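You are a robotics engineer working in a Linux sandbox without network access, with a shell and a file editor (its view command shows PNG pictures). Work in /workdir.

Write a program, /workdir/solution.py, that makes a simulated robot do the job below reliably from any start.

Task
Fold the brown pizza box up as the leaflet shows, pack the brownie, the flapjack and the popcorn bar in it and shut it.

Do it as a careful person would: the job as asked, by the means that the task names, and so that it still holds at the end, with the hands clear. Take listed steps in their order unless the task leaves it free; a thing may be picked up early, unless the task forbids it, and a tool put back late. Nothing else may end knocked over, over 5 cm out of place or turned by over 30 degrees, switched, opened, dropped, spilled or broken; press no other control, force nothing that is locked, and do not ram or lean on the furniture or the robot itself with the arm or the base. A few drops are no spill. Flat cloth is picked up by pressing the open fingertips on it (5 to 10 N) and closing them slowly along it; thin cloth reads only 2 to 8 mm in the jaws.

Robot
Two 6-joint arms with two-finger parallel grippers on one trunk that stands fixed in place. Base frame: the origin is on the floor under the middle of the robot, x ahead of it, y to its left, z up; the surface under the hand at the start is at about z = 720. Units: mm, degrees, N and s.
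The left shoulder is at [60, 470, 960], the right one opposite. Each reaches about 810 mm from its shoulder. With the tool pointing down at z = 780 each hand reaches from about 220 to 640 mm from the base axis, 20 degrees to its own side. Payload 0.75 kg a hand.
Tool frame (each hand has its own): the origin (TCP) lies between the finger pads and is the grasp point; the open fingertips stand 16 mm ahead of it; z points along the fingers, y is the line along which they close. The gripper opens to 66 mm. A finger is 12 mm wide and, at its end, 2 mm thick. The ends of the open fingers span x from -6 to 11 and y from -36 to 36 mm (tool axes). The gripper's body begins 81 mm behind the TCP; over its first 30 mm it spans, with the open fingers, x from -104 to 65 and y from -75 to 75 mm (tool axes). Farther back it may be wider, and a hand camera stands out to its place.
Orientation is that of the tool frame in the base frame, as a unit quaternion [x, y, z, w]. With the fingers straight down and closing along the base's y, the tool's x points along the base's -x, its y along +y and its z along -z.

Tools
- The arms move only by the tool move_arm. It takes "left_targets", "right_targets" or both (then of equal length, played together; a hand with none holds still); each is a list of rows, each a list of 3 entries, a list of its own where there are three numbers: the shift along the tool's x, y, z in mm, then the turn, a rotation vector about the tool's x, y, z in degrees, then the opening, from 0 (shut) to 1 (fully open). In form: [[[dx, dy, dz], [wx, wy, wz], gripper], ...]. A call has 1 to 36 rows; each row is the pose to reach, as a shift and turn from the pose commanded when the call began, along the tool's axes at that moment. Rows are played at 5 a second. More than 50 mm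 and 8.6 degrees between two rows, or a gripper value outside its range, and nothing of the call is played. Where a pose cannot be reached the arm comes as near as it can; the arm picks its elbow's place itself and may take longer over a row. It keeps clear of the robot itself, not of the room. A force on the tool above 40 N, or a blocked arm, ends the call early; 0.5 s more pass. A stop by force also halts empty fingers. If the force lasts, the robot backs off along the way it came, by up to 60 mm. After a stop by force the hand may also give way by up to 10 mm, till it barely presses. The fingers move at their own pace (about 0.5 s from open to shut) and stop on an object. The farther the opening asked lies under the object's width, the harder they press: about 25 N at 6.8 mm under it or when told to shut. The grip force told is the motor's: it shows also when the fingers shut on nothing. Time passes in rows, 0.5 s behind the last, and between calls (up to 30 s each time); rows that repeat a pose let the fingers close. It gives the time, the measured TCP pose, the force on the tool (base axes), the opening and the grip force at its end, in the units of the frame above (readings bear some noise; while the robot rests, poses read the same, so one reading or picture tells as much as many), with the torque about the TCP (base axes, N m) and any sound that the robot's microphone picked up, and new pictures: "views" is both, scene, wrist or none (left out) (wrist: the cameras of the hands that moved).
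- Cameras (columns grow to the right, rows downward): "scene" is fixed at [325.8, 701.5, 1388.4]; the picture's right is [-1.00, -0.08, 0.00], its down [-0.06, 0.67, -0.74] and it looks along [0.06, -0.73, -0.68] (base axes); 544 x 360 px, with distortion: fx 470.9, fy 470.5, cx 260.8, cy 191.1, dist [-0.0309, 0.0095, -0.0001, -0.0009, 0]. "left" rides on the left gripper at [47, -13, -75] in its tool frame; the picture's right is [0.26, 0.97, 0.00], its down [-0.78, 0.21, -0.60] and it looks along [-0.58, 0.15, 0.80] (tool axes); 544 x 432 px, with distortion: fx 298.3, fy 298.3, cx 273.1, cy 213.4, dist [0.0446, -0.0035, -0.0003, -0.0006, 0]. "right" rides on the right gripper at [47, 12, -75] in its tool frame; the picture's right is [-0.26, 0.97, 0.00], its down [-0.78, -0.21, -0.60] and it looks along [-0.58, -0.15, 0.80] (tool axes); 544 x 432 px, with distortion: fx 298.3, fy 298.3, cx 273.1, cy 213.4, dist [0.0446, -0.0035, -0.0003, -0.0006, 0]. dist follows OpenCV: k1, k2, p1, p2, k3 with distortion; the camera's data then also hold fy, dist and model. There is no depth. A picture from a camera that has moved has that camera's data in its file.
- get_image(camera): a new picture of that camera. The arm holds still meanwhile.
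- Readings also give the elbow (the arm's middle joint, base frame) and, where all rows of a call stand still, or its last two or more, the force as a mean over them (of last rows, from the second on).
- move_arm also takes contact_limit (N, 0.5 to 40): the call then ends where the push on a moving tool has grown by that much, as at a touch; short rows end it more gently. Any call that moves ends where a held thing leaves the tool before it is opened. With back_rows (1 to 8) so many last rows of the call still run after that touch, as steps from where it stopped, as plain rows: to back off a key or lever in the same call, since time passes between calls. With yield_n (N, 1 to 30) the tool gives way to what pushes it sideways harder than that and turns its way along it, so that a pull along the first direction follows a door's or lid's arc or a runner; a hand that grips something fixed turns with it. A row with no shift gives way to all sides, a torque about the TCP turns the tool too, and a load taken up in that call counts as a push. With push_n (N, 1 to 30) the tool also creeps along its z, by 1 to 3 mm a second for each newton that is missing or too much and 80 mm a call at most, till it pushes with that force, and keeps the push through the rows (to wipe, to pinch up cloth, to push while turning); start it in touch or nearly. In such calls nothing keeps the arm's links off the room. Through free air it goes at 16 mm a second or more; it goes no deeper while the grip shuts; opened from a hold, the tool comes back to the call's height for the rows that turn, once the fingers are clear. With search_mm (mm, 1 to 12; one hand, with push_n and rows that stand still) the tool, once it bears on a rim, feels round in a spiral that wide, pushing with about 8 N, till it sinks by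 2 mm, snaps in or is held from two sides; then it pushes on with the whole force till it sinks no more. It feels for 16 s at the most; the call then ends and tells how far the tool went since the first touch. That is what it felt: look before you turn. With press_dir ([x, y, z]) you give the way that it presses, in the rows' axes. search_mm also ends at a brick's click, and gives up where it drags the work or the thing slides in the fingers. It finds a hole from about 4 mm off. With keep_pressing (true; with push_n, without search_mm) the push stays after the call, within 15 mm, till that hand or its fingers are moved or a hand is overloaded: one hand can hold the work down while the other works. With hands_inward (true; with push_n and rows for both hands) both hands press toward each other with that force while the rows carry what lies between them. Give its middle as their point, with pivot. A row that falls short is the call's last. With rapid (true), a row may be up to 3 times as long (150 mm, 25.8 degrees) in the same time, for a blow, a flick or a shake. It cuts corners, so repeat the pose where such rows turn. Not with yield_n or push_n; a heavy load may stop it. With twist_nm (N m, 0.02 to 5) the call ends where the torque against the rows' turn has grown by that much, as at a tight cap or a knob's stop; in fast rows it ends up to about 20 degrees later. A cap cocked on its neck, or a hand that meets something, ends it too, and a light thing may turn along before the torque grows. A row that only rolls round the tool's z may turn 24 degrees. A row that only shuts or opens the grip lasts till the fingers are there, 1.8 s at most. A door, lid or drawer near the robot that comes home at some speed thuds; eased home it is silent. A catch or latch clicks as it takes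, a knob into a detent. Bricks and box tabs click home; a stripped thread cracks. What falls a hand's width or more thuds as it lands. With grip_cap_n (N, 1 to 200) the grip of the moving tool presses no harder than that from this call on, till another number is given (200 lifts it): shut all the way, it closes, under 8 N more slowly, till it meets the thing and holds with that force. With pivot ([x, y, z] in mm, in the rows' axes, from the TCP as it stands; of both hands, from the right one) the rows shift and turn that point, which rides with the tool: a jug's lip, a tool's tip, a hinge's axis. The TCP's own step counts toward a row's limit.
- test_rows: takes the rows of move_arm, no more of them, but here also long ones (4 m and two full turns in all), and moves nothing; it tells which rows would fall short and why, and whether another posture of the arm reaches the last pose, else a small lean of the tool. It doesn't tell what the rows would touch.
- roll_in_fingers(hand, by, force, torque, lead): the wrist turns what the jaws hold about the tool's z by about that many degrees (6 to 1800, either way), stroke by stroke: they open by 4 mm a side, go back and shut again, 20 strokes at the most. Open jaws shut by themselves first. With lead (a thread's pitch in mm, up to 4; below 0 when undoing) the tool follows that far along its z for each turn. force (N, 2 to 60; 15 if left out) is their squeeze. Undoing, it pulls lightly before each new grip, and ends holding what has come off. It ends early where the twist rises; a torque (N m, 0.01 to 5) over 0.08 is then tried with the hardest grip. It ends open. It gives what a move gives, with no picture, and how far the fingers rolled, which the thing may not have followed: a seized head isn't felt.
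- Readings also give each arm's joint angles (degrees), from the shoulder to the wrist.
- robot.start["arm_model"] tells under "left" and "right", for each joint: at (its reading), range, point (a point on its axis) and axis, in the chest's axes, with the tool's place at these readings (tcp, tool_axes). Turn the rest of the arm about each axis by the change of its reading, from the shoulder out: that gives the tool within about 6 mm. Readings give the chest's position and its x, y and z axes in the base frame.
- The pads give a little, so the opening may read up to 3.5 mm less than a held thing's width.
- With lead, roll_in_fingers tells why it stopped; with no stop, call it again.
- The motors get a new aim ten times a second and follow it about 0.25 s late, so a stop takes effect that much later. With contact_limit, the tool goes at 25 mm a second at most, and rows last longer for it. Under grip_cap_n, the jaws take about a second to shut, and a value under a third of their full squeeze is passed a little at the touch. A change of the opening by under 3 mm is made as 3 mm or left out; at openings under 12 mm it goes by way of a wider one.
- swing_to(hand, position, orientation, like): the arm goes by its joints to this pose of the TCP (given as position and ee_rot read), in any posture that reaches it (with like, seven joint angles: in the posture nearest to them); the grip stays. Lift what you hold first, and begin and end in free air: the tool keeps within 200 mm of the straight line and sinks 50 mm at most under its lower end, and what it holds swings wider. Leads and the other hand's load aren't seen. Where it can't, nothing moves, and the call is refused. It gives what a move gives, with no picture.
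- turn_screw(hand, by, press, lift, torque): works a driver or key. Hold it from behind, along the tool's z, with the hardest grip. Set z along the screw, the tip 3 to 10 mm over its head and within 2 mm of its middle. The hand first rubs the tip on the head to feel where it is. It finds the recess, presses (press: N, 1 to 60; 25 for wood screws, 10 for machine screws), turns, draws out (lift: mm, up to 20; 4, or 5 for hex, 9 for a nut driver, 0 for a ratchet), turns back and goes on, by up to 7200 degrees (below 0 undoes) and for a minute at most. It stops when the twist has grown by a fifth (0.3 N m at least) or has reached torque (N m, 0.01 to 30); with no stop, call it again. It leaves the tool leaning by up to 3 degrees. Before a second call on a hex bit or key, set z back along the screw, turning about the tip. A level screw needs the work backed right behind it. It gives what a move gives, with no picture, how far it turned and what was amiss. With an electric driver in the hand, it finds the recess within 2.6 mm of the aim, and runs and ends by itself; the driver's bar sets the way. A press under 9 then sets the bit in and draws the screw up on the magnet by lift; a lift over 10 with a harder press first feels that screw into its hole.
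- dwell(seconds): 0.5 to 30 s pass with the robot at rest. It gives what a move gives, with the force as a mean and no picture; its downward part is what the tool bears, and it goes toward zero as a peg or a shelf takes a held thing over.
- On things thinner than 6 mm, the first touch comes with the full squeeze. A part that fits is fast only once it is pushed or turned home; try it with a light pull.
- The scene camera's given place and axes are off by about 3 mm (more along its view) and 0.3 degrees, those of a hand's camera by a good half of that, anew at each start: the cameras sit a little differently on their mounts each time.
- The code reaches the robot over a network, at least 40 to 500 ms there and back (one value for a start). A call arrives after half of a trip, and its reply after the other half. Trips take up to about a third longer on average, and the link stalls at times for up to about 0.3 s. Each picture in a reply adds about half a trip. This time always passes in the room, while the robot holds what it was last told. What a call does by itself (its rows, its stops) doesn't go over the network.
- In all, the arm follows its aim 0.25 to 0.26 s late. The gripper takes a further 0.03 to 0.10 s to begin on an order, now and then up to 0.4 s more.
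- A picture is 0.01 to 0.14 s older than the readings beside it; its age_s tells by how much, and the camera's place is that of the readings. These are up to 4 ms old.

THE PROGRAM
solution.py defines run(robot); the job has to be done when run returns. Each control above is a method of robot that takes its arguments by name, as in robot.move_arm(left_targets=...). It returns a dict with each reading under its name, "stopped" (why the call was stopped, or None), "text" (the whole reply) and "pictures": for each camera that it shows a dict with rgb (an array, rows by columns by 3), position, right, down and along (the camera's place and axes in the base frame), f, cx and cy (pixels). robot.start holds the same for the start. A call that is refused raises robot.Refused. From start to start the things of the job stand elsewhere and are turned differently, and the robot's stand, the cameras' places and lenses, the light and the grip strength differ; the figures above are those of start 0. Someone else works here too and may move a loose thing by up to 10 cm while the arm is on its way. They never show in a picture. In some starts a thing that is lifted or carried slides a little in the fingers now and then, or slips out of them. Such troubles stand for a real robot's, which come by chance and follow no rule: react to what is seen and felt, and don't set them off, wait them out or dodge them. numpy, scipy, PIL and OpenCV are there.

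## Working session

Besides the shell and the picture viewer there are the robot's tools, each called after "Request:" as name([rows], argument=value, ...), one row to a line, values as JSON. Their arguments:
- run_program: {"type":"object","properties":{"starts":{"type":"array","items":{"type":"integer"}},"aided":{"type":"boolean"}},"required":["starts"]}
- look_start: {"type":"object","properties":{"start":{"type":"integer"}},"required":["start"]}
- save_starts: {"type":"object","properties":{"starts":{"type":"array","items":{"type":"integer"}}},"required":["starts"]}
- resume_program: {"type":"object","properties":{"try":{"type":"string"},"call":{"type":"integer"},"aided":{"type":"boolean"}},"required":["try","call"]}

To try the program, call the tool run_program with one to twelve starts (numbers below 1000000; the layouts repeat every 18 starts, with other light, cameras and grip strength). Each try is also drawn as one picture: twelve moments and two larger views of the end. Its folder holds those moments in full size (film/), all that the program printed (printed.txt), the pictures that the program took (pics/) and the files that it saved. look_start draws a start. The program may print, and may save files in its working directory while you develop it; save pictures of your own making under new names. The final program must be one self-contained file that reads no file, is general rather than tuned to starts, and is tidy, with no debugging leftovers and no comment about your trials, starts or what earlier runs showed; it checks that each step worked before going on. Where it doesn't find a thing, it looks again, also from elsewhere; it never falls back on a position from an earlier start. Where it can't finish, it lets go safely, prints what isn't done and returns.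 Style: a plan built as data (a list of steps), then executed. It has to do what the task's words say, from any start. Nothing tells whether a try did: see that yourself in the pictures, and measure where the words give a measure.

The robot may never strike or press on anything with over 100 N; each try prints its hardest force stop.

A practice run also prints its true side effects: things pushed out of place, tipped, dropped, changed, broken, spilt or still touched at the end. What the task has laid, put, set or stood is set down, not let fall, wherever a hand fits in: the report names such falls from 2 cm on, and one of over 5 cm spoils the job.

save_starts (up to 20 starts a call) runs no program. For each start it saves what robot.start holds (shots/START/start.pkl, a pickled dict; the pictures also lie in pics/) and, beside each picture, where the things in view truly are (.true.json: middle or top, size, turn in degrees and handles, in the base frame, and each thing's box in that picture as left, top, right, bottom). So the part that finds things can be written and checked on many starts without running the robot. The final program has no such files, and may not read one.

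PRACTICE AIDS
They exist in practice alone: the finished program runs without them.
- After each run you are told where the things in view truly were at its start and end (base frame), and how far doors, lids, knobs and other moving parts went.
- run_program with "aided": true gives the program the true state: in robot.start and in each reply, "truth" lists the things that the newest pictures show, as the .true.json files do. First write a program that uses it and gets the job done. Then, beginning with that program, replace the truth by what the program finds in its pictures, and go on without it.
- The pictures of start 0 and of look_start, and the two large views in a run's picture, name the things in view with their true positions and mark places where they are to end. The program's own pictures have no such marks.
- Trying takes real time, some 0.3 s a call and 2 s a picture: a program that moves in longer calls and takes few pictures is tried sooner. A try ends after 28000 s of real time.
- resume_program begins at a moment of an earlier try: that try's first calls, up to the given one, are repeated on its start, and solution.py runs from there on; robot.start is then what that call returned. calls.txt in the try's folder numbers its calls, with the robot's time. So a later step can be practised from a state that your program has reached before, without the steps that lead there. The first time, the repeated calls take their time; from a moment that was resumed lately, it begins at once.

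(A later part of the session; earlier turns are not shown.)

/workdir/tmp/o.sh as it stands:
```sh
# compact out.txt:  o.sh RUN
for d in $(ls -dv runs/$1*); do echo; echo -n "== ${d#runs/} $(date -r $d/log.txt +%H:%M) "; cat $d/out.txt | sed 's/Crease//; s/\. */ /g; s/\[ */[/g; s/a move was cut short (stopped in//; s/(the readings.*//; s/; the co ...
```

```bash
cd /workdir && ls src tmp | head -100 && wc -l src/*.py && bash tmp/o.sh 035_start84 | head -40
```

```text
src:
p1_kin.py
p2_box.py
p3_view.py
p4_track.py
p4b_things.py
p5_rig.py
p6_plan.py
p7_fold.py
p9_job.py

tmp:
a.png
avg.npy
b.png
base.py
bb.py
bb2.py
bb3.py
bm.py
body.py
cal.pkl
cal.py
close.py
cr.py
cr027.pkl
cr2.py
dry.out
dry.py
dry2.py
e1.py
e2.py
ed.py
f.py
f.sh
fing.py
fr.py
j.py
jump.py
l.sh
lay.py
lf.py
loc1.txt
loc2.py
mont.py
o.sh
o.txt
p1.py
p4_keep.py
pick.py
pk.py
q1.py
q2.py
q3.py
q4.py
q5.py
q6.py
q7.py
q8.py
rect.py
s1.py
sh.py
src027
src028
src029
src033
src034
src035
src_before_vision
st.py
sv.py
t1.py
t2.py
th.py
top.py
v.py
x1.py
x5.txt
   118 src/p1_kin.py
   139 src/p2_box.py
   168 src/p3_view.py
   310 src/p4_track.py
   115 src/p4b_things.py
   172 src/p5_rig.py
   128 src/p6_plan.py
   812 src/p7_fold.py
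   302 src/p9_job.py
  2264 total

== 035_start84 02:19 cat: runs/035_start84/out.txt: No such file or directory
```

```bash
cd /workdir && cat src/p9_job.py
```

```text
# ------------------------------------------------------------------ the job

BEST_PLACE = vec(375, -50, 182)
LOOKOUTS = [(15, {"left": vec(340, 230, 950), "right": vec(330, -150, 960)}),
            (28, {"left": vec(330, 260, 990), "right": vec(335, -80, 990)}),
            (15, {"right": vec(360, -260, 990), "left": vec(380, 140, 980)}),
            (15, {"left": vec(310, 340, 980), "right": vec(300, -40, 980)})]
FIRST_LOOKS = [("right", (0, 130, 0), 170, -60), ("right", (0, 40, 0), 130, 80), ("right", (-20, 120, 0), 90, 10),
               ("left", (0, -90, 0), 160, -90), ("left", (0, -110, 0), 110, -10), ("left", (0, -120, 0), 80, -140)]


class Job:
    """Carries out manoeuvres: chooses how, brings the box and the hands into place, and looks."""

    def __init__(self, robot):
        self.rig, self.room, self.release = Rig(robot), None, {}
        self.bars = self.rig.bars

    @property
    def box(self):
        return self.rig.tracker.box

    def obstacles(self, box, manoeuvre=Manoeuvre):
        """The points that the whole arm keeps clear of, and those that the fingers may touch."""
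        solid, touchable = [self.room.points], [box_points(box.folded(manoeuvre.giving_way))]
        (touchable if manoeuvre.away else solid).extend(fill(bar.top, 12) for bar in self.bars.values())
        return np.vstack(solid), np.vstack(touchable)

    def choose(self, manoeuvre, box, enough=1.0, least=0.0, other=()):
        """The first way with enough ease, else the easiest."""
        obstacles, best, least = self.obstacles(box, manoeuvre), None, least or manoeuvre.least_ease
        for number, (hand, how) in enumerate(manoeuvre.choices(box)):
            if manoeuvre.failed.count(number) > 1:
                continue
            poses, hold = manoeuvre.poses(box, *how), None
            ease = self.room.ease(self.rig.arms[hand], poses, *obstacles, other, least)
            holder = manoeuvre.holder(other_hand(hand))
            if ease > least and holder:
                swept = np.vstack([arm_points(hand, pose) for pose in some(poses)])
                hold = self.choose(holder, box, enough, least, swept)
                ease = min(ease, hold.ease) if hold else least
            if ease > least:
                best, least = Way(number, ease, hand, how, hold), ease
                if ease >= enough:
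                    break
        return best

    def leeway(self, manoeuvre, places):
        """For each place of the box, the most degrees that a way of doing it leaves to the joints' limits."""
        box, best = self.box, {}
        turns = np.array([turn(Z, yaw - box.yaw) for yaw in places[:, 2]])
        solid, card = self.obstacles(box, manoeuvre)
        origins = np.c_[places[:, :2], np.full(len(places), TABLE_Z)]
        for hand, how in manoeuvre.choices(box):
            poses = manoeuvre.poses(box, *how)
            away, poses = poses[:manoeuvre.away], some(poses[manoeuvre.away:])
            if (not away or self.room.ease(self.rig.arms[hand], away, solid, card) > 0.5) and all(
                    clearance(hand, pose, card, fingers=False) > 4 for pose in poses):
                leeway = self.rig.arms[hand].leeway(
                    [Pose(origins + turns @ (pose.pos - box.origin), turns @ pose.rot, 0) for pose in poses])
                body = np.vstack([pose.pos + BODY_POINTS @ pose.rot.T for pose in poses])
                body = body[abs(body[:, 2] - PLATFORM[0, 2]) < 10] - box.origin
                clear = places[:, 0] + (turns[:, 0] @ body.T).min(1, initial=0) > PLATFORM[:, 0].max() + 3
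                best[hand] = np.maximum(leeway * clear, best.get(hand, 0))
        for hand, holder in ((hand, manoeuvre.holder(other_hand(hand))) for hand in best):
            if holder:
                best[hand] = np.minimum(best[hand], self.leeway(holder, places))
        return np.max([np.zeros(len(places)), *best.values()], 0)

    def places_for(self, manoeuvre, sides):
        """Places of the box at which the manoeuvre may be possible, the most promising first."""
        box, weights = self.box, (1.3, 1, 3)
        yaws = range(152, 213, 6) if sides else [box.yaw]
        places = np.array(list(product(np.arange(self.room.least_x, 500, 12), range(-270, 51, 20), yaws)))
        leeway = np.minimum(self.leeway(manoeuvre, places),
                            self.leeway(Clamp(HANDS, sides) if sides else Drag(), places))
        gaps = self.room.gaps(box, places)
        costs = (np.linalg.norm((places - BEST_PLACE) * weights, axis=1) + 12 * np.maximum(12 - leeway, 0)
                 + 0.2 * np.linalg.norm((places - box.state[:3]) * weights, axis=1) + 6 * np.maximum(25 - gaps, 0))
        costs[(leeway < 8 * manoeuvre.least_ease) | (gaps < 10)] = np.inf
        while costs.min() < np.inf:
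            best = costs.argmin()
            yield places[best]
            costs += np.maximum(45 - np.linalg.norm((places - places[best]) * weights, axis=1), 0)
            costs[best] = np.inf

    def mover_to(self, place, sides):
        """The manoeuvre that slides the box there past other things, or None."""
        box = self.box
        least_gap = min(self.room.gaps(box, [box.state[:3]])[0] - 3, 8)
        for bow in ((0, 0, 0), (0, -25, 0), (-25, 0, 0), (-35, -50, 0)):
            stops = [(box.state[:3] + place) / 2 + bow, place]
            mover = Carry(sides, stops) if sides else Drag(stops)
            if (self.room.gaps(box, [stage.state[:3] for stage in slide(box, stops)]).min() > least_gap
                    and self.choose(mover, box)):
                return mover
        return None

    def make_room(self, manoeuvre):
        """Slides the box to a good place at which the manoeuvre can be done."""
        sides = [side for side in ("far side", "near side") if self.box[side] > 60]
        best, ease = None, 1.2 * manoeuvre.least_ease
        for place in islice(self.places_for(manoeuvre, sides), 60):
            mover = self.mover_to(place, sides)
            way = mover and self.choose(manoeuvre, slide(self.box, [place])[-1], 0.9, ease)
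            if way:
                best, ease = mover, way.ease
                if ease >= 0.9:
                    break
        if best:
            self.attempt(best)
        else:
            self.room.make_do()
        return bool(best)

    def astray(self):
        """Whether the box has crept too near the table's edge or other things."""
        return self.box.origin[0] < self.room.least_x - 10 or self.room.gaps(self.box, [self.box.state[:3]])[0] < 7

    def travel(self, hand, goal):
        """Takes a hand through free air, parking the other if that is in the way."""
        if self.rig.arms[hand].pose.rows_to(goal, 0.1) == 1:
            return
        other = self.rig.arms[other_hand(hand)]
        fixed = np.vstack(self.obstacles(self.box))
        points = np.vstack([fixed, arm_points(other.hand, other.pose)])
        clear = clearance(hand, goal, arm_points(other.hand, other.pose)) > 12
        way = route(self.rig.arms[hand], goal, points) if clear else None
        if way is None:
            aside = route(other, parked(other.hand), np.vstack([fixed, arm_points(hand, self.rig.arms[hand].pose)]))
            way = route(self.rig.arms[hand], goal, np.vstack([fixed, arm_points(other.hand, parked(other.hand))]))
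            if not (aside and way):
                raise Trouble(f"the {hand} hand finds no free way")
            self.rig.move({other.hand: aside}, free=True)
        self.rig.move({hand: way}, free=True, grip_cap_n=200)

    def visit(self, look):
        """The view that this look gives, in a list; none if the hand cannot get there."""
        way = self.choose(look, self.box)
        with suppress(Trouble):
            if way:
                self.travel(look.hand, look.poses(self.box, *way.how)[0])
                return self.rig.views(look.hand)
        return []

    def survey(self):
        """Finds the blank and what stands around it, from one lookout or the next."""
        views = self.rig.views(*CAMERAS)
        for lean, lookout in LOOKOUTS:
            with suppress(Trouble):
                self.rig.tracker.forget()
                self.bars.clear()
                for hand, place in lookout.items():
                    self.rig.swing(hand, place, hand_rot(90, lean))
                views = self.rig.views("right", "left", "scene") + views
                return self.explore(views)
        raise Trouble("the blank, the leaflet and the bars are not all to be seen")

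    def explore(self, views):
        """Looks at the blank from several sides, which also tells how far the arms' readings are off."""
        if not self.rig.tracker.locate(views[:1], {}, 10, blank_candidates(views[0])):
            raise Trouble("the blank is not to be seen")
        self.furnish(views)
        for hand, point, height, toward in FIRST_LOOKS:
            seen = self.visit(Look.along(hand, self.box.to_base(point), height, toward))
            if seen:
                self.look(["scene"] * (height > 150), {}, 0.1, seen)
        if not self.furnish(views + self.visit(Look.along("left", self.bars["flapjack"].origin, 150, -20))):
            raise Trouble("the leaflet or the tray is not to be seen")

    def furnish(self, views):
        """Puts the leaflet and the tray with its bars into the room; tells whether they showed clearly."""
        views = [self.rig.tracker.prepare(view) for view in views]
        leaflet, leaflet_score = LEAFLET.find(views, vec(self.box.origin[0] + 310, self.box.origin[1], -90), 300, 30)[0]
        tray, tray_score = TRAY.find(views, vec(440, 220, 0), 300, 180)[0]
        self.room = Room([fill(placed(PAGE, leaflet), 15), fill(placed(TRAY_RIM * (1, 1, -0.4), tray), 12)], self.box)
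        for name, shift in ON_TRAY.items():
            self.bars[name] = Bar(vec(*placed(shift, tray)[:2], tray[2]), BAR_COLOURS[name],
                                  [view for view in views if view.name == "left"])
        return min(leaflet_score, tray_score) > 0.45

    def look(self, cameras, ranges, slid=36, earlier=()):
        """Finds the box anew. Where that fails, it looks from elsewhere and searches farther."""
        rig = self.rig
        if rig.tracker.locate([*earlier, *rig.views(*cameras)], ranges, slid):
            return
        rig.move({hand: [raised(hand, arm.pose, 150)] for hand, arm in rig.arms.items()}, pace=20, free=True)
        for hand, toward in (("left", -70), ("right", 60), ("left", -10), ("right", 0)):
            seen = self.visit(Look.along(hand, self.box.origin, 210, toward))
            if seen and rig.tracker.locate(seen + rig.views(other_hand(hand), "scene"), ranges, 125):
                return
        raise Trouble("the box is not to be found")

    def find_bar(self, name, sure=0.65):
        """Finds a bar near where it was, else farther off and from other sides."""
        bar, uncovered = self.bars[name], self.rig.tracker.prepare
        if bar.locate(uncovered(*self.rig.views("left")), 30, sure):
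            return
        for toward, more in ((-20, 0.1), (-100, 0.05), (60, 0), (-160, -0.05), (-20, -0.12)):
            for view in self.visit(Look.along("left", bar.origin, 200, toward)):
                if bar.locate(uncovered(view), 170, sure + more):
                    return
        raise Trouble(f"the {name} is not to be found")

    def attempt(self, manoeuvre):
        way = self.choose(manoeuvre, self.box)
        if manoeuvre.wants_room and (way is None or self.astray()) and self.make_room(manoeuvre):
            return
        if way is None:
            manoeuvre.settle_for_less()
            return
        other = other_hand(way.hand)
        holder, poses = manoeuvre.holder(other), manoeuvre.poses(self.box, *way.how)
        stations = {other: holder.poses(self.box, *way.hold.how)[0]} if way.hold else {}
        stations[way.hand] = poses[0]
        idle, failed = arm_points(other, self.rig.arms[other].pose), manoeuvre.failed
        manoeuvre.failed += (way.number,)
        if not way.hold and min(clearance(way.hand, pose, idle) for pose in poses) < 40:
            self.travel(other, parked(other))
        for station in stations.items():
            self.travel(*station)
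        manoeuvre.aim(self, list(stations))
        aimed = manoeuvre.poses(self.box, *way.how)[1]
        if np.linalg.norm(aimed.pos - poses[1].pos) > 10 or aimed.rot[:, 0] @ poses[1].rot[:, 0] < cos(8):
            manoeuvre.failed = failed
            return
        for station in stations.items():
            self.travel(*station)
        angles = self.box.state[3:]
        if way.hold:
            holder.perform(self, other, way.hold.how)
        manoeuvre.perform(self, way.hand, way.how)
        if max(self.box.state[3:] - angles) > 5:
            manoeuvre.failed = failed

    def finish(self, hand, way, ranges, second_look=None):
        """Withdraws both hands and sees where the box is and where, within these ranges, its hinges are."""
        self.rig.move({hand: way}, pace=14, free=True)
        if self.release:
            self.rig.move(self.release, pace=20, free=True)
        hands, self.release = [hand, *self.release], {}
        views = self.rig.views(*hands) + (self.visit(second_look) if second_look else [])
        self.look(["scene"], ranges, earlier=views)

    def let_go(self):
        """Stops pressing, frees what the jaws hold and lifts both hands clear."""
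        self.release = {}
        for hand, arm in sorted(self.rig.arms.items(), key=lambda item: item[1].pose.push.any()):
            for outward in (0, 15, 30):
                with suppress(Trouble):
                    width = self.rig.measured(hand).opening
                    loose = arm.pose.but(outward * X, min(width + 10 * (width > 1), FULL_OPEN), (0, 0, 0))
                    up = raised(hand, loose, 130)
                    self.rig.move({hand: [loose] * 3 + [up, up.but(opening=FULL_OPEN)]},
                                  pace=12, free=True, checked=False, grip_cap_n=200)
                    break

    def carry_out(self, manoeuvres):
        """Attempts the first of the manoeuvres that is not done, until the last one is."""
        while not manoeuvres[-1].done(self):
            manoeuvre = next(manoeuvre for manoeuvre in manoeuvres if not manoeuvre.done(self))
            if manoeuvre.tries == 0:
                raise Trouble("every try has failed")
            manoeuvre.tries -= 1
            try:
                self.attempt(manoeuvre)
            except Trouble:
                manoeuvre.recover(self)


def build_plan():
    """The steps in their order: what each is to achieve, and the manoeuvres that lead there."""
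    return [
        ("fold the far side up", [Swivel(), Crease(["far side"], 12), Side("far side", 85.5, 151)]),
        ("fold the near side up", [Crease(["near side"], 12), Side("near side", 85.5, 149)]),
        ("fold the far back ear in", [Ear("far back ear", 86, 169)]),
        ("fold the near back ear in", [Ear("near back ear", 86, 169)]),
        ("fold the far front ear in", [Ear("far front ear", 81, 159)]),
        ("fold the near front ear in", [Ear("near front ear", 81, 160)]),
        ("fold the front up, over and down", [Crease(["top", "inner"], 10), Lock(), Square()]),
        ("fold the far wing in", [Crease(["far wing"], 89)]),
        ("fold the near wing in", [Crease(["near wing"], 89)]),
        ("fold the flap in", [Crease(["flap"], 72, 149)]),
        ("fold the back wall up", [Ear("far back ear", 79, 169), Ear("near back ear", 79, 169), Prise(), Lid()]),
        ("pack the brownie", [Nudge("brownie"), Pack("brownie", 56)]),
        ("pack the flapjack", [Nudge("flapjack"), Pack("flapjack", 7)]),
        ("pack the popcorn bar", [Nudge("popcorn bar"), Pack("popcorn bar", -41)]),
        ("shut the lid", [Shut()]),
    ]


def run(robot):
    job, plan = Job(robot), build_plan()
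    try:
        job.survey()
        while plan:
            job.carry_out(plan[0][1])
            plan.pop(0)
        print("The box is folded, packed and shut.")
    except Trouble as trouble:
        job.let_go()
        print(f"Stopped because {trouble}. Not done: {'; '.join(goal for goal, _ in plan)}.")
```

```bash
cd /workdir && cat src/p7_fold.py | sed -n 1,420p
```

```text
# -------------------------------------------------------------- manoeuvres

def rest_angle(bent):
    """The angle that a crease springs back to."""
    return max(0.6 * (bent - 14), 0)


Way = namedtuple("Way", "number ease hand how hold")
OWN_SIDE = {"left": -90, "right": 90}


def between(keys, step):
    """Rows of angles that lead from key to key, by at most this step."""
    keys = np.array(keys, float)
    return np.vstack([keys[0]] + [np.linspace(a, b, int(np.ceil(abs(b - a).max() / step)) + 1)[1:]
                                  for a, b in zip(keys, keys[1:])])


def slide(box, stops):
    """The box on its way from place (x, y, yaw) to place."""
    return [Box(np.r_[stage / (1, 1, 6), box.state[3:]])
            for stage in between(np.array([box.state[:3], *stops]) * (1, 1, 6), 22)]


def letting_go(hand, pose):
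    loose = pose.but(push=(0, 0, 0))
    up = raised(hand, loose.but(opening=30), 105)
    return [loose, loose.but(2 * Z), loose.but(2 * Z, opening=30), up, up.but(opening=FULL_OPEN)]


def other_hand(hand):
    return HANDS[hand == "left"]


class Manoeuvre:
    """A piece of work for one hand, which can be done in several ways.

    choices() lists the ways, best first; poses() gives the poses of one of them, beginning with the
    one from which the hand looks. All but the first `away` of them go with the box.
    """
    tries, away, failed, wants_room, least_ease, giving_way = 9, 0, (), True, 0.5, {}

    def holder(self, hand):
        """How this other hand holds the box meanwhile, if it has to."""
        return None

    def ranges(self, box):
        """The angles between which the hinges that it moves may end."""
        return {}

    def aim(self, job, hands):
        job.look(hands, {}, slid=3)

    def settle_for_less(self):
        """Where there is no room, tight ways will have to do, and those that have failed before."""
        self.failed, self.least_ease = (), self.least_ease * (1 if self.failed else 0.5)

    def recover(self, job):
        job.let_go()
        job.look(CAMERAS, self.ranges(job.box))


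class Pin(Manoeuvre):
    """Shut fingers pin the bottom to the table."""

    def __init__(self, hand, places, press=18):
        self.hand, self.places, self.press = hand, places, press

    def choices(self, box):
        away, card = OWN_SIDE[self.hand], box_points(box)
        for place, lean, off, closing in product(self.places, (20, 34), (0, 35, -35), (90, -90, 0, 180)):
            how = vec(*place, CARD), hand_rot(away + off + closing, lean, away + off)
            if clearance(self.hand, Pose.at(box, *how, 0), card[card[:, 2] > TABLE_Z + 15]) > 2:
                yield self.hand, how

    def poses(self, box, place, rot):
        down = Pose.at(box, place, rot, 0)
        return [down.but(92 * Z, opening=FULL_OPEN), down.but(17 * Z), down, down.but(push=-self.press * Z)]

    def perform(self, job, hand, how):
        _, above, *down = self.poses(job.box, *how)
        job.rig.move({hand: [above]}, pace=15, free=True)
        job.rig.move({hand: down}, pace=6)
        up = raised(hand, down[0], 105)
        job.release = {hand: [down[0], up, up.but(opening=FULL_OPEN)]}


class Clamp(Manoeuvre):
    """The fingers take a standing side by its rim, and lean it out so that its ears clear the floor."""

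    def __init__(self, hands, sides):
        self.hands, self.sides = hands, sides

    @staticmethod
    def leaning(box, side):
        return box[side] if box["inner"] > 80 else min(box[side], 81)

    def choices(self, box):
        for lean, v, hand, side, closing in product((15, 30, 42), (50, 15), self.hands, self.sides, (0, 180)):
            yield hand, (side, v * sin(OWN_SIDE[hand]), hand_rot(closing, lean, OWN_SIDE[hand]))

    def grip(self, box, side, v, rot):
        sign = np.sign(PANELS[INDEX[side]].corners[0, 0])
        return Pose.at(box, box.on_panel(side, sign * (SIDE_U + 35), v), turn(Y, sign * (86 - box[side])) @ rot, 0)

    def poses(self, box, side, *how):
        grip, leaning, upright = (self.grip(box.folded({side: angle}), side, *how)
                                  for angle in (box[side], self.leaning(box, side), 93))
        return [grip.but(65 * Z, opening=FULL_OPEN), grip.but(opening=36), grip, grip.but(push=-10 * Z),
                leaning.but(push=-10 * Z), Pose(upright.pos, grip.rot, 0, -10 * Z)]

    def perform(self, job, hand, how):
        _, around, *way, upright = self.poses(job.box, *how)
        job.rig.move({hand: [around]}, pace=15, free=True)
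        job.rig.move({hand: way}, pace=12)
        job.release = {hand: [upright] * 2 + letting_go(hand, upright)}


class Carry(Clamp):
    """Slides the box over the table by a standing side."""
    wants_room = False

    def __init__(self, sides, stops):
        super().__init__(HANDS[::-1], sides)
        self.stops = stops

    def poses(self, box, *how):
        return super().poses(box, *how)[:3] + [self.grip(stage, *how).but(Z) for stage in slide(box, self.stops)]

    def perform(self, job, hand, how):
        _, around, *way = self.poses(job.box, *how)
        job.rig.move({hand: [around]}, pace=15, free=True)
        job.rig.move({hand: way}, pace=12, carrying=True)
        job.rig.tracker.expect(slide(job.box, self.stops)[-1], [0])
        job.finish(hand, letting_go(hand, way[-1]), {})


class Look(Manoeuvre):
    """Aims a hand's camera at a point, with the fingertips at a given height above it."""

    def __init__(self, hand, target, height, rots):
        self.hand, self.target, self.height, self.rots = hand, target, height, rots

    @staticmethod
    def along(hand, target, height, toward):
        """The look about along this bearing."""
        home = bearing(SHOULDER[hand] - target)
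        return Look(hand, target, height, [hand_rot(toward + off + 90, lean, home)
                                           for lean, off in product((0, 20, 35), (0, 30, -30, 60, -60, 100, -100))])

    def choices(self, box):
        return ((self.hand, (rot,)) for rot in self.rots)

    def poses(self, box, rot):
        sight = rot @ (-0.5, 0, 1)
        return [Pose(self.target + sight * self.height / sight[2] - rot @ TIP, rot, FULL_OPEN)]


class Drag(Manoeuvre):
    """Both open fingertips press on the bottom and slide the box over the table."""
    wants_room, PRESS, OPENING = False, 13.0, FULL_OPEN

    def __init__(self, stops=()):
        self.stops = stops

    def stages(self, box):
        return slide(box, self.stops)

    def choices(self, box):
        for lean, hand, v, off, closing in product((0, 22), HANDS[::-1], (0, 40, -40), (0, 35, -35), (90, -90)):
            yield hand, (vec(0, v, CARD), hand_rot(OWN_SIDE[hand] + off + closing, lean, OWN_SIDE[hand] + off))

    def poses(self, box, tip, rot):
        return ([Pose.at(box, tip + 87 * Z, rot, FULL_OPEN)]
                + [Pose.at(stage, tip, rot, self.OPENING) for stage in self.stages(box)])

    def perform(self, job, hand, how):
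        _, *way = self.poses(job.box, *how)
        job.rig.move({hand: [way[0].but(12 * Z)]}, pace=15, free=True)
        job.rig.move({hand: [way[0], way[0].but(push=-self.PRESS * Z)]}, pace=6, hold=1)
        job.rig.move({hand: [b.but(push=self.PRESS * (0.4 * unit(b.pos - a.pos) - Z)) for a, b in zip(way, way[1:])]},
                     pace=10)
        job.rig.tracker.expect(self.stages(job.box)[-1], [0])
        job.finish(hand, [way[-1].but(push=-self.PRESS * Z), way[-1], raised(hand, way[-1], 150).but(0, FULL_OPEN)], {})


class Swivel(Drag):
    """Shut fingers push a blank that lies much askew round by its edge, while the other hand pins its middle."""
    wants_room, PRESS, OPENING = True, 6.0, 0

    def holder(self, hand):
        return Pin(hand, [(0, 0)], 5)

    @staticmethod
    def lack(box):
        return np.clip(box.yaw, 170, 206) - box.yaw

    def done(self, job):
        return abs(self.lack(job.box)) < 8 or self.tries < 4

    def stages(self, box):
        return slide(box, [box.state[:3] + (self.lack(box) + 6 * np.sign(self.lack(box))) * Z])

    def choices(self, box):
        for lean, off, closing in product((10, 25), (0, 35, -35), (90, -90)):
            yield "left", (vec(-95 * np.sign(self.lack(box)), -168, 0), hand_rot(closing, lean, OWN_SIDE["left"] + off))


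class Crease(Manoeuvre):
    """One fingertip pins the card behind a crease. The hand rolls about it and closes, so that the
    other finger takes the panel's edge up and over. Each stroke leaves the panel standing higher."""
    tries, caught, TILT, ROLL, PRESS = 28, False, 2.5, 35.0, 20.0

    def __init__(self, hinges, wanted, bend=172):
        self.hinges, self.wanted, self.bend, self.hold = hinges, wanted, bend, 20 * (len(hinges) > 1)
        first, last = (PANELS[INDEX[hinges[k]]] for k in (0, -1))
        self.out = -first.outward[-1]
        reach = (last.corners - first.corners[0]) @ self.out
        self.width = reach.max()
        self.middle = last.corners[reach > self.width - 1].mean(0) - self.width * self.out + CARD / 2 * Z

    def angle(self, box):
        return sum(box[name] for name in self.hinges)

    def start(self, box):
        """The panel counts as flat until the jaws have been felt to take its edge up."""
        return self.angle(box) * (self.angle(box) > (13 if self.caught else 28))

    def done(self, job):
        """Toward the last tries a few degrees less will do."""
        angle = self.angle(job.box) + job.box["front"] * ("top" in self.hinges)
        return angle >= self.wanted - max(4 - self.tries / 3, 0)

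    def ranges(self, box):
        start, name = self.start(box), self.hinges[0]
        if start:
            return {name: (box[name] - 10, max(start, rest_angle(self.stroke(start)[1][-1][0])) + 20)}
        return {name: (18 if self.caught and self.width < 45 else -2, max(box[name] + 15, 32))}

    def stroke(self, start):
        """How far behind the crease the pin stands, and the panel's angle, the roll and the opening in turn."""
        behind = FULL_OPEN - (4.5 if self.width > 45 else 6) - self.width * (cos(start) + 0.03 * sin(start))
        behind, roll, stages = min(behind, self.width + 10), -self.TILT, []
        end = 120 if start < 52 else self.bend
        for angle in start + np.r_[0, 0.9, 1.8, 3, 4.8, 7, 10, np.linspace(13, end - start, int(end - start) // 6)]:
            along, outward = vec(cos(angle), sin(angle)), vec(sin(angle), -cos(angle))
            edge = vec(behind, -CARD / 2) + CARD / 2 * outward + self.width * along
            if not stages:
                depth = edge @ (-sin(roll), cos(roll)) if start < 45 else 14
            if not stages or angle < 84 + max(roll for _, roll, _ in stages):
                if stages and angle - roll > 55 and depth > 10:
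                    depth -= 0.55 * (angle - stages[-1][0])
                roll = np.clip(bearing(edge) - np.degrees(np.arcsin(depth / np.linalg.norm(edge))), roll, self.ROLL)
                opening, depth = edge @ (cos(roll), sin(roll)), edge @ (-sin(roll), cos(roll))
                stages.append((angle, roll, opening - 0.1 * depth))
                if roll >= self.ROLL - 3 * (start == 0) and angle - roll < 47:
                    break
            else:
                tip = edge - depth * along
                stages.append((angle, bearing(tip), np.linalg.norm(tip)))
        return behind, stages

    def choices(self, box):
        for along, hand, flip in product((0, 20, -20, 40, -40), HANDS[::-1], (1, -1)):
            if len(self.hinges) == 1 or abs(along) <= 20:
                yield hand, (along, flip)

    def pose(self, box, how, behind, roll, opening):
        along, flip = how
        sideways = np.cross(Z, self.out)
        rot = turn(sideways, -roll) @ np.column_stack([flip * sideways, flip * self.out, -Z])
        pin = self.middle + along * sideways - behind * self.out
        return Pose.at(box, pin + opening / 2 * flip * rot[:, 1], rot, opening)

    def poses(self, box, *how):
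        behind, stages = self.stroke(self.start(box))
        down = self.pose(box, how, behind, -self.TILT, FULL_OPEN)
        return ([down.but(Z * (35 + self.width * sin(min(self.angle(box), 90)))), down]
                + [self.pose(box, how, behind, roll, opening) for _, roll, opening in stages[6:]])

    def perform(self, job, hand, how):
        box, rig, start = job.box, job.rig, self.start(job.box)
        behind, stages = self.stroke(start)
        down, out = self.poses(box, *how)[1], box.axes @ self.out
        toward = unit((SHOULDER[hand] - down.pos)[:2]) @ out[:2]
        wedging, slack = max(toward, 0) / self.ROLL, max(-toward, 0) * (start < 45)

        def pressed(angle, roll, opening, squeeze):
            """An arm presses harder of itself while it stretches, and less while it draws in."""
            inward = np.interp(angle, (25, 60, 140, 170), (0, 4, 5, 0)) if start else 6 - 2 * slack
            return self.pose(box, how, behind, roll, opening).but(
                0, max(opening - squeeze, 0), (11 * wedging * roll - 10 * slack - self.PRESS) * Z - inward * out)

        rig.move({hand: [down.but(12 * Z)]}, pace=15, free=True)
        rig.move({hand: [down, down.but(push=-self.PRESS * Z)]}, pace=6, hold=1)
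        squeeze = FULL_OPEN if start == 0 else 12 if start < 45 else 4
        closing = [down.but(0, max(stages[0][2] - squeeze, 0), -(self.PRESS + 3 * slack) * Z)] * 2
        if start < 45:
            rig.move({hand: closing + [pressed(*stage, squeeze) for stage in stages[:4]]}, grip_cap_n=6)
        if 0 < start < 45:
            squeeze = np.clip(stages[3][2] - rig.measured(hand).opening + 3, 1, 9)
        rig.move({hand: [pressed(*stage, squeeze) for stage in stages[4 * (start < 45):]]},
                 pace=6, hold=self.hold, grip_cap_n=12 if start else 8.5)
        width = rig.measured(hand).opening
        self.caught = start > 0 or (width > 35 and rig.reply[hand + "_gripper_force"] > 2)
        behind -= (stages[-1][2] - width) / 2
        back = [(roll, opening + 4) for angle, roll, opening in stages[::-2] if angle > 121] or [(stages[-1][1], width)]
        back = [self.pose(box, how, behind, *stage).but(push=8 * (wedging * stage[0] - 1) * Z)
                for stage in between(back + [(back[-1][0] - 5, FULL_OPEN)], 9)]
        rig.arms[hand].pose.opening = back[0].opening = width + 4
        aslant = Look(hand, box.to_base(self.middle - 15 * self.out), 110,
                      [self.pose(box, how, 0, roll, 0).rot for roll in (24, 30, 16, -16)])
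        job.finish(hand, back + [back[-1].but(45 * Z, push=(0, 0, 0)), down.but(100 * Z)], self.ranges(box), aslant)
        if start > max(self.wanted - 8, 66):
            self.wanted, self.hold = self.wanted - 1, self.hold + 6


class Sweep(Manoeuvre):
    """A finger takes a panel round its crease, well past the angle that it is to keep."""

    def __init__(self, name, wanted, bend):
        self.name, self.wanted, self.bend = name, wanted, bend
        self.side, self.signs = PANELS[INDEX[name]].parent, np.sign(PANELS[INDEX[name]].corners[0, :2])

    def done(self, job):
        return job.box[self.name] >= self.wanted

    def ranges(self, box):
        return {self.name: (max(box[self.name] - 25, min(box[self.name], 0) - 2), 110)}

    def second_look(self, box, hand):
        return None

    def perform(self, job, hand, how):
        start = job.box[self.name]
        above, *way = self.poses(job.box, *how)
        job.rig.move({hand: [above.but(opening=way[0].opening)] * 2 + way[:1]}, pace=15, free=True)
        self.overbend(job.rig, hand, way, start)
        back = [pose.but(push=(0, 0, 0)) for pose in way[:-9:-1]]
        up = raised(hand, back[-1], 90)
        job.finish(hand, back + [up, raised(hand, up.but(opening=FULL_OPEN), 130)], self.ranges(job.box),
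                   self.second_look(job.box, hand))
        self.wanted -= start > self.wanted - 8


class Side(Sweep):
    """The outer finger of the open hand lifts a side by its raised edge and pulls it over."""

    def holder(self, hand):
        return Pin(hand, [(-u * self.signs[0], v * sin(OWN_SIDE[hand])) for u, v in ((20, 25), (40, 45), (20, 65))])

    def ranges(self, box):
        return {**super().ranges(box), **{panel.name: (-48, 4) for panel in PANELS if panel.parent == self.name}}

    def second_look(self, box, hand):
        return Look.along(hand, box.to_base((SIDE_U * self.signs[0], 0, 25)), 125, box.yaw + 90 - 90 * self.signs[0])

    def choices(self, box):
        for tilt, hand, lean, v, closing in product((10, 0), HANDS[::-1], (10, 25), (25, 50, 0), (180, 0)):
            rot = turn(Y, tilt * self.signs[0]) @ hand_rot(closing, lean, OWN_SIDE[hand])
            yield hand, (v * sin(OWN_SIDE[hand]), rot)

    def poses(self, box, v, rot):
        out, start, poses = self.signs[0] * X, box[self.name], []
        finger = FULL_OPEN / 2 * rot[:, 1] * np.sign(rot[:, 1] @ out)
        for angle in np.linspace(start, self.bend + 3 * (start > 70), 15):
            along, inward = cos(angle) * out + sin(angle) * Z, cos(angle) * Z - sin(angle) * out
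            edge = SIDE_U * out + vec(0, v, CARD / 2) + WALL * along - CARD / 2 * inward
            depth = np.interp(angle, (50, 90, 147), (np.clip(WALL * sin(start) - 3 - 0.1 * (angle - start), 5, 15), 15, 11))
            tip = edge - depth * (cos(max(angle, 76)) * out + sin(max(angle, 76)) * Z)
            push = np.interp(angle - start, (0, 15, 90), (0, 4, 7)) * inward - 2 * (angle < 50) * along
            poses.append(Pose.at(box, tip - finger, rot, FULL_OPEN, push - np.interp(angle, (125, 144), (0, 12)) * Z))
        before = poses[0].but(14 * box.axes @ out, push=(0, 0, 0))
        return [before.but(55 * Z), before] + poses

    def overbend(self, rig, hand, way, start):
        """The ears resist the last degrees, so the finger's height is corrected, and the crease given time."""
        rig.move({hand: way}, pace=8, hold=1)
        for rows in (3, 8, 30):
            lack = np.clip((rig.measured(hand).pos - way[-1].pos)[2], 0, 5)
            rig.move({hand: [way[-1].but(push=rig.arms[hand].pose.push - lack * Z)]}, hold=rows)


class Ear(Sweep):
    """Shut fingers sweep an ear round until it nearly touches its side."""

    def holder(self, hand):
        return Clamp([hand], [self.side])

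    def choices(self, box):
        hand = "left" if self.signs[1] < 0 else "right"
        for lean, off, closing in product((8, 20, 30), (0, 40, -40), (90, -90, 0, 180)):
            yield hand, (hand_rot(OWN_SIDE[hand] + off + closing, lean, OWN_SIDE[hand] + off),)

    def poses(self, box, rot):
        section = (block((-11, 13), (-12, 12), [-6]) - TIP) @ rot.T
        poses = []
        for angle in np.linspace(box[self.name] - 16 if box[self.name] > 15 else -52, self.bend, 16):
            stage = box.folded({self.name: angle, self.side: Clamp.leaning(box, self.side)})
            rim, face = (stage.on_panel(self.name, *self.signs * (134, EAR_V + 30), above) for above in (0, 1))
            inward = face - rim
            tip = rim + 22 * rot[:, 2]
            tip -= inward * (max((section @ inward).max(), 4) + (tip - rim) @ inward + CARD / 2)
            poses.append(Pose.at(box, tip, rot, 0, inward * 1.5 * bool(poses)))
        return [poses[0].but(60 * Z, opening=FULL_OPEN)] + poses

    def overbend(self, rig, hand, way, start):
        rig.move({hand: way}, pace=8, hold=25 if start > 65 else 5)


class Lock(Manoeuvre):
    """One finger lifts the front and pushes the inner wall over and down, the other backs the front
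    wall. They then take the double wall low down and close with a lift, so that the tabs pass over
    the floor and drop into their slots."""
    latched, HINGES = False, ("front", "top", "inner")
    ARC = [(10, 32, 12), (45, 68, 14), (62, 70, 12), (76, 70, 12), (83, 84, 12), (87, 96, 22), (89, 96, 48)]
    TUCK = [(89, 96, 58, -7), (90, 80, 84, -2), (90, 68, 104, 3), (90, 68, 112, 5), (90, 90, 90, -7)]

    def holder(self, hand):
        return Pin(hand, [(u, 45) for u in (0, 35, -35)])
```

```bash
cd /workdir && ls runs/035_start84 runs/035_start77; cat tmp/o.sh tmp/l.sh; cut -c1-200 runs/035_start84/log.txt | grep -v -i "^ *move\|swing" | head -70
```

```text
runs/035_start77:
calls.txt
film
film.png
left_000_.jpg
left_004_survey.jpg
left_014_survey.jpg
left_017_survey.jpg
left_019_survey.jpg
left_021_survey.jpg
left_064_s0.jpg
left_074_s0.jpg
left_077_s0.jpg
left_102_s1.jpg
left_112_s1.jpg
left_115_s1.jpg
left_127_s2.jpg
left_136_s2.jpg
left_148_s3.jpg
left_157_s3.jpg
left_171_s4.jpg
left_178_s4.jpg
left_193_s5.jpg
left_200_s5.jpg
left_284_s6.jpg
left_298_s6.jpg
left_304_s6.jpg
left_318_s6.jpg
left_324_s6.jpg
left_338_s6.jpg
log.pkl
log.txt
looks.pkl
out.txt
pics
printed.txt
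right_000_.jpg
right_003_survey.jpg
right_007_survey.jpg
right_010_survey.jpg
right_012_survey.jpg
right_023_s0.jpg
right_028_s0.jpg
right_031_s0.jpg
right_037_s0.jpg
right_039_s0.jpg
right_043_s0.jpg
right_048_s0.jpg
right_051_s0.jpg
right_057_s0.jpg
right_059_s0.jpg
right_063_s0.jpg
right_075_s0.jpg
right_082_s1.jpg
right_086_s1.jpg
right_089_s1.jpg
right_095_s1.jpg
right_097_s1.jpg
right_101_s1.jpg
right_113_s1.jpg
right_119_s2.jpg
right_123_s2.jpg
right_128_s2.jpg
right_135_s2.jpg
right_140_s3.jpg
right_144_s3.jpg
right_149_s3.jpg
right_156_s3.jpg
right_161_s4.jpg
right_165_s4.jpg
right_170_s4.jpg
right_179_s4.jpg
right_184_s5.jpg
right_188_s5.jpg
right_192_s5.jpg
right_201_s5.jpg
right_206_s6.jpg
right_212_s6.jpg
right_214_s6.jpg
right_217_s6.jpg
right_221_s6.jpg
right_224_s6.jpg
right_230_s6.jpg
right_232_s6.jpg
right_235_s6.jpg
right_241_s6.jpg
right_243_s6.jpg
right_246_s6.jpg
right_250_s6.jpg
right_253_s6.jpg
right_257_s6.jpg
right_260_s6.jpg
right_264_s6.jpg
right_267_s6.jpg
right_271_s6.jpg
right_274_s6.jpg
right_278_s6.jpg
right_283_s6.jpg
right_299_s6.jpg
right_303_s6.jpg
right_319_s6.jpg
right_323_s6.jpg
right_339_s6.jpg
right_344_s6.jpg
right_348_s6.jpg
scene_000_.jpg
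scene_005_survey.jpg
scene_008_survey.jpg
scene_015_survey.jpg
scene_029_s0.jpg
scene_040_s0.jpg
scene_049_s0.jpg
scene_060_s0.jpg
scene_078_s0.jpg
scene_087_s1.jpg
scene_098_s1.jpg
scene_116_s1.jpg
scene_124_s2.jpg
scene_137_s2.jpg
scene_145_s3.jpg
scene_158_s3.jpg
scene_166_s4.jpg
scene_180_s4.jpg
scene_189_s5.jpg
scene_202_s5.jpg
scene_215_s6.jpg
scene_222_s6.jpg
scene_233_s6.jpg
scene_244_s6.jpg
scene_251_s6.jpg
scene_258_s6.jpg
scene_265_s6.jpg
scene_272_s6.jpg
scene_279_s6.jpg
scene_300_s6.jpg
scene_320_s6.jpg
scene_340_s6.jpg
scene_349_s6.jpg
solution.py
states.pkl

runs/035_start84:
calls.txt
film
film.png
left_000_.jpg
left_004_survey.jpg
left_014_survey.jpg
left_017_survey.jpg
left_019_survey.jpg
left_021_survey.jpg
left_025_survey.jpg
left_035_survey.jpg
left_038_survey.jpg
left_040_survey.jpg
left_042_survey.jpg
left_046_survey.jpg
left_056_survey.jpg
left_059_survey.jpg
left_061_survey.jpg
left_063_survey.jpg
left_067_survey.jpg
left_077_survey.jpg
left_080_survey.jpg
left_082_survey.jpg
left_084_survey.jpg
log.pkl
log.txt
looks.pkl
pics
printed.txt
right_000_.jpg
right_003_survey.jpg
right_007_survey.jpg
right_010_survey.jpg
right_012_survey.jpg
right_024_survey.jpg
right_028_survey.jpg
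right_031_survey.jpg
right_033_survey.jpg
right_045_survey.jpg
right_049_survey.jpg
right_052_survey.jpg
right_054_survey.jpg
right_066_survey.jpg
right_070_survey.jpg
right_073_survey.jpg
right_075_survey.jpg
scene_000_.jpg
scene_005_survey.jpg
scene_008_survey.jpg
scene_015_survey.jpg
scene_026_survey.jpg
scene_029_survey.jpg
scene_036_survey.jpg
scene_047_survey.jpg
scene_050_survey.jpg
scene_057_survey.jpg
scene_068_survey.jpg
scene_071_survey.jpg
scene_078_survey.jpg
solution.py
# compact out.txt:  o.sh RUN
for d in $(ls -dv runs/$1*); do echo; echo -n "== ${d#runs/} $(date -r $d/log.txt +%H:%M) "; cat $d/out.txt | sed 's/Crease//; s/\. */ /g; s/\[ */[/g; s/a move was cut short (stopped in//; s/(the readings.*//; s/; the commanded.*//; s/the force on the tool passed its limit//; s/^[0-9]* \([^!]\)/\1/; s/^ *//; s/ *$//; s/^\(Side\|Ear\) //' | tr '\n' '|' | sed 's/|*STEP \([0-9]*\) t[0-9]*|/ #\1 /g; s/  */ /g'; done; echo
# compact log: l.sh RUN FROMCALL TOCALL [drop-regex]
awk -v a=$2 -v b=$3 '$1+0>=a && $1+0<=b && $4=="mov"' runs/$1/log.txt | sed -E "s/(${4:-zzz})=[-0-9]* ?//g; s/TRUE \[[^]]*\] [0-9.]* //; s/ s[0-9]+ mov / /; s/ t[0-9]+ / /; s/'stops so far[^']*',? ?//; s/!! \[\]//; s/the force on the tool.*/FORCE/; s/\. / /g; s/\.\]/]/g; s/\[ +/[/g; s/ T-?[0-9.]+//; s/ t0 / /; s/ +/ /g" | cut -c1-170
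0 t0  sta  TRUE [366.0, -72.0, 721.0] 198.0 t0  
1 t2 survey swi   
2 t3 survey swi   
3 t0 survey get  TRUE [366.0, -72.0, 721.0] 198.0 t0  
4 t0 survey get  TRUE [366.0, -72.0, 721.0] 198.0 t0  
5 t0 survey get  TRUE [366.0, -72.0, 721.0] 198.0 t0  
      0 EST [367.1 -64.3 198.7]  sup 0.92/116 0.1s
leaflet [ 696.7 -150.7  -80.8] 1.35
tray [232.3  70.  -86. ] 0.15
6 t15 survey mov r14: e[ 1.8  2.  -4.8] F[0. 1. 2.] T0.10 g66.0/0.1   
7 t0 survey get  TRUE [366.0, -72.0, 721.0] 198.0 t0  
8 t0 survey get  TRUE [366.0, -72.0, 721.0] 198.0 t0  
      1 EST [369.7 -69.7 198.1]  sup 0.95/100 0.4s
9 t23 survey mov r28: e[ 0.3 -1.   0.4] F[-8. -5. -2.] T-0.09 g66.0/0.1   
10 t0 survey get  TRUE [366.0, -72.0, 721.0] 198.0 t0  
      2 EST [369.3 -70.4 198.1]  sup 0.87/88 0.1s
11 t27 survey mov r14: e[-0.1  0.1 -0.1] F[-0. -1.  3.] T0.06 g66.0/0.1   
12 t0 survey get  TRUE [366.0, -72.0, 721.0] 198.0 t0  
      3 EST [368.8 -70.9 198.1]  sup 0.94/54 0.1s
13 t32 survey mov l20: e[ 0.7 -2.6 -3.5] F[  4. -10.   0.] T0.04 g66.0/0.1   
14 t0 survey get  TRUE [366.0, -72.0, 721.0] 198.0 t0  
15 t0 survey get  TRUE [366.0, -72.0, 721.0] 198.0 t0  
      4 EST [368.8 -71.3 198. ]  sup 0.92/161 0.4s
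16 t37 survey mov l18: e[-1.  -0.2 -1.2] F[ 1. -5.  2.] T-0.06 g66.0/0.1   
17 t0 survey get  TRUE [366.0, -72.0, 721.0] 198.0 t0  
      5 EST [369.  -71.5 198. ]  sup 0.93/68 0.1s
18 t44 survey mov l26: e[ 0.5  0.6 -0.1] F[  3. -10.   2.] T0.04 g66.0/0.1   
19 t0 survey get  TRUE [366.0, -72.0, 721.0] 198.0 t0  
      6 EST [369.2 -71.5 198. ]  sup 0.91/62 0.1s
20 t51 survey mov l30: e[-1.1 -0.7  1.2] F[-1. -8.  0.] T-0.12 g66.0/0.0   
21 t0 survey get  TRUE [366.0, -72.0, 721.0] 198.0 t0  
leaflet [ 696.  -145.6  -81.2] 1.61
tray [ 215.9   85.9 -100. ] 0.20
22 t56 survey swi   
23 t58 survey swi   
24 t0 survey get  TRUE [366.0, -72.0, 721.0] 198.0 t0  
25 t0 survey get  TRUE [366.0, -72.0, 721.0] 198.0 t0  
26 t0 survey get  TRUE [366.0, -72.0, 721.0] 198.0 t0  
      7 EST [365.9 -72.3 198.6]  sup 0.92/126 0.1s
leaflet [ 697.7 -150.9  -80.9] 1.86
tray [198.2  65.  -88.1] 0.25
27 t69 survey mov r15: e[ 0.2  0.9 -1. ] F[-8. -4. -2.] T-0.01 g66.0/0.1   
28 t0 survey get  TRUE [366.0, -72.0, 721.0] 198.0 t0  
29 t0 survey get  TRUE [366.0, -72.0, 721.0] 198.0 t0  
      8 EST [367.8 -71.  198.1]  sup 0.95/99 0.3s
30 t76 survey mov r28: e[ 0.1 -0.2  1.3] F[-7. -4. -1.] T-0.10 g66.0/0.0   
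31 t0 survey get  TRUE [366.0, -72.0, 721.0] 198.0 t0  
      9 EST [367.5 -71.3 198.1]  sup 0.87/94 0.1s
32 t80 survey mov r14: e[-0.3 -0.2 -0.7] F[2. 1. 3.] T-0.01 g66.0/0.1   
33 t0 survey get  TRUE [366.0, -72.0, 721.0] 198.0 t0  
      10 EST [367.4 -71.4 198.1]  sup 0.92/53 0.1s
34 t85 survey mov l20: e[ 1.6  0.6 -0.5] F[  3. -10.  -0.] T0.09 g66.0/0.1   
35 t0 survey get  TRUE [366.0, -72.0, 721.0] 198.0 t0  
36 t0 survey get  TRUE [366.0, -72.0, 721.0] 198.0 t0  
      11 EST [367.7 -71.9 198. ]  sup 0.91/169 0.3s
37 t90 survey mov l18: e[-0.8  0.6  0.4] F[ 0. -8.  2.] T-0.04 g66.0/0.0   
38 t0 survey get  TRUE [366.0, -72.0, 721.0] 198.0 t0  
      12 EST [368.1 -72.2 198. ]  sup 0.93/70 0.1s
39 t97 survey mov l26: e[ 0.4  0.1 -0.8] F[ 3. -8.  1.] T0.11 g66.0/0.1   
40 t0 survey get  TRUE [366.0, -72.0, 721.0] 198.0 t0  
      13 EST [368.2 -72.2 198. ]  sup 0.88/72 0.1s
41 t104 survey mov l31: e[ 0.2 -1.   0.3] F[-2. -7. -0.] T0.07 g66.0/0.1   
42 t0 survey get  TRUE [366.0, -72.0, 721.0] 198.0 t0  
leaflet [ 695.  -146.3  -81.2] 2.02
tray [ 216.4   85.9 -102.2] 0.27
43 t111 survey swi   
44 t112 survey swi   
45 t0 survey get  TRUE [366.0, -72.0, 721.0] 198.0 t0  
46 t0 survey get  TRUE [366.0, -72.0, 721.0] 198.0 t0  
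47 t0 survey get  TRUE [366.0, -72.0, 721.0] 198.0 t0  
```

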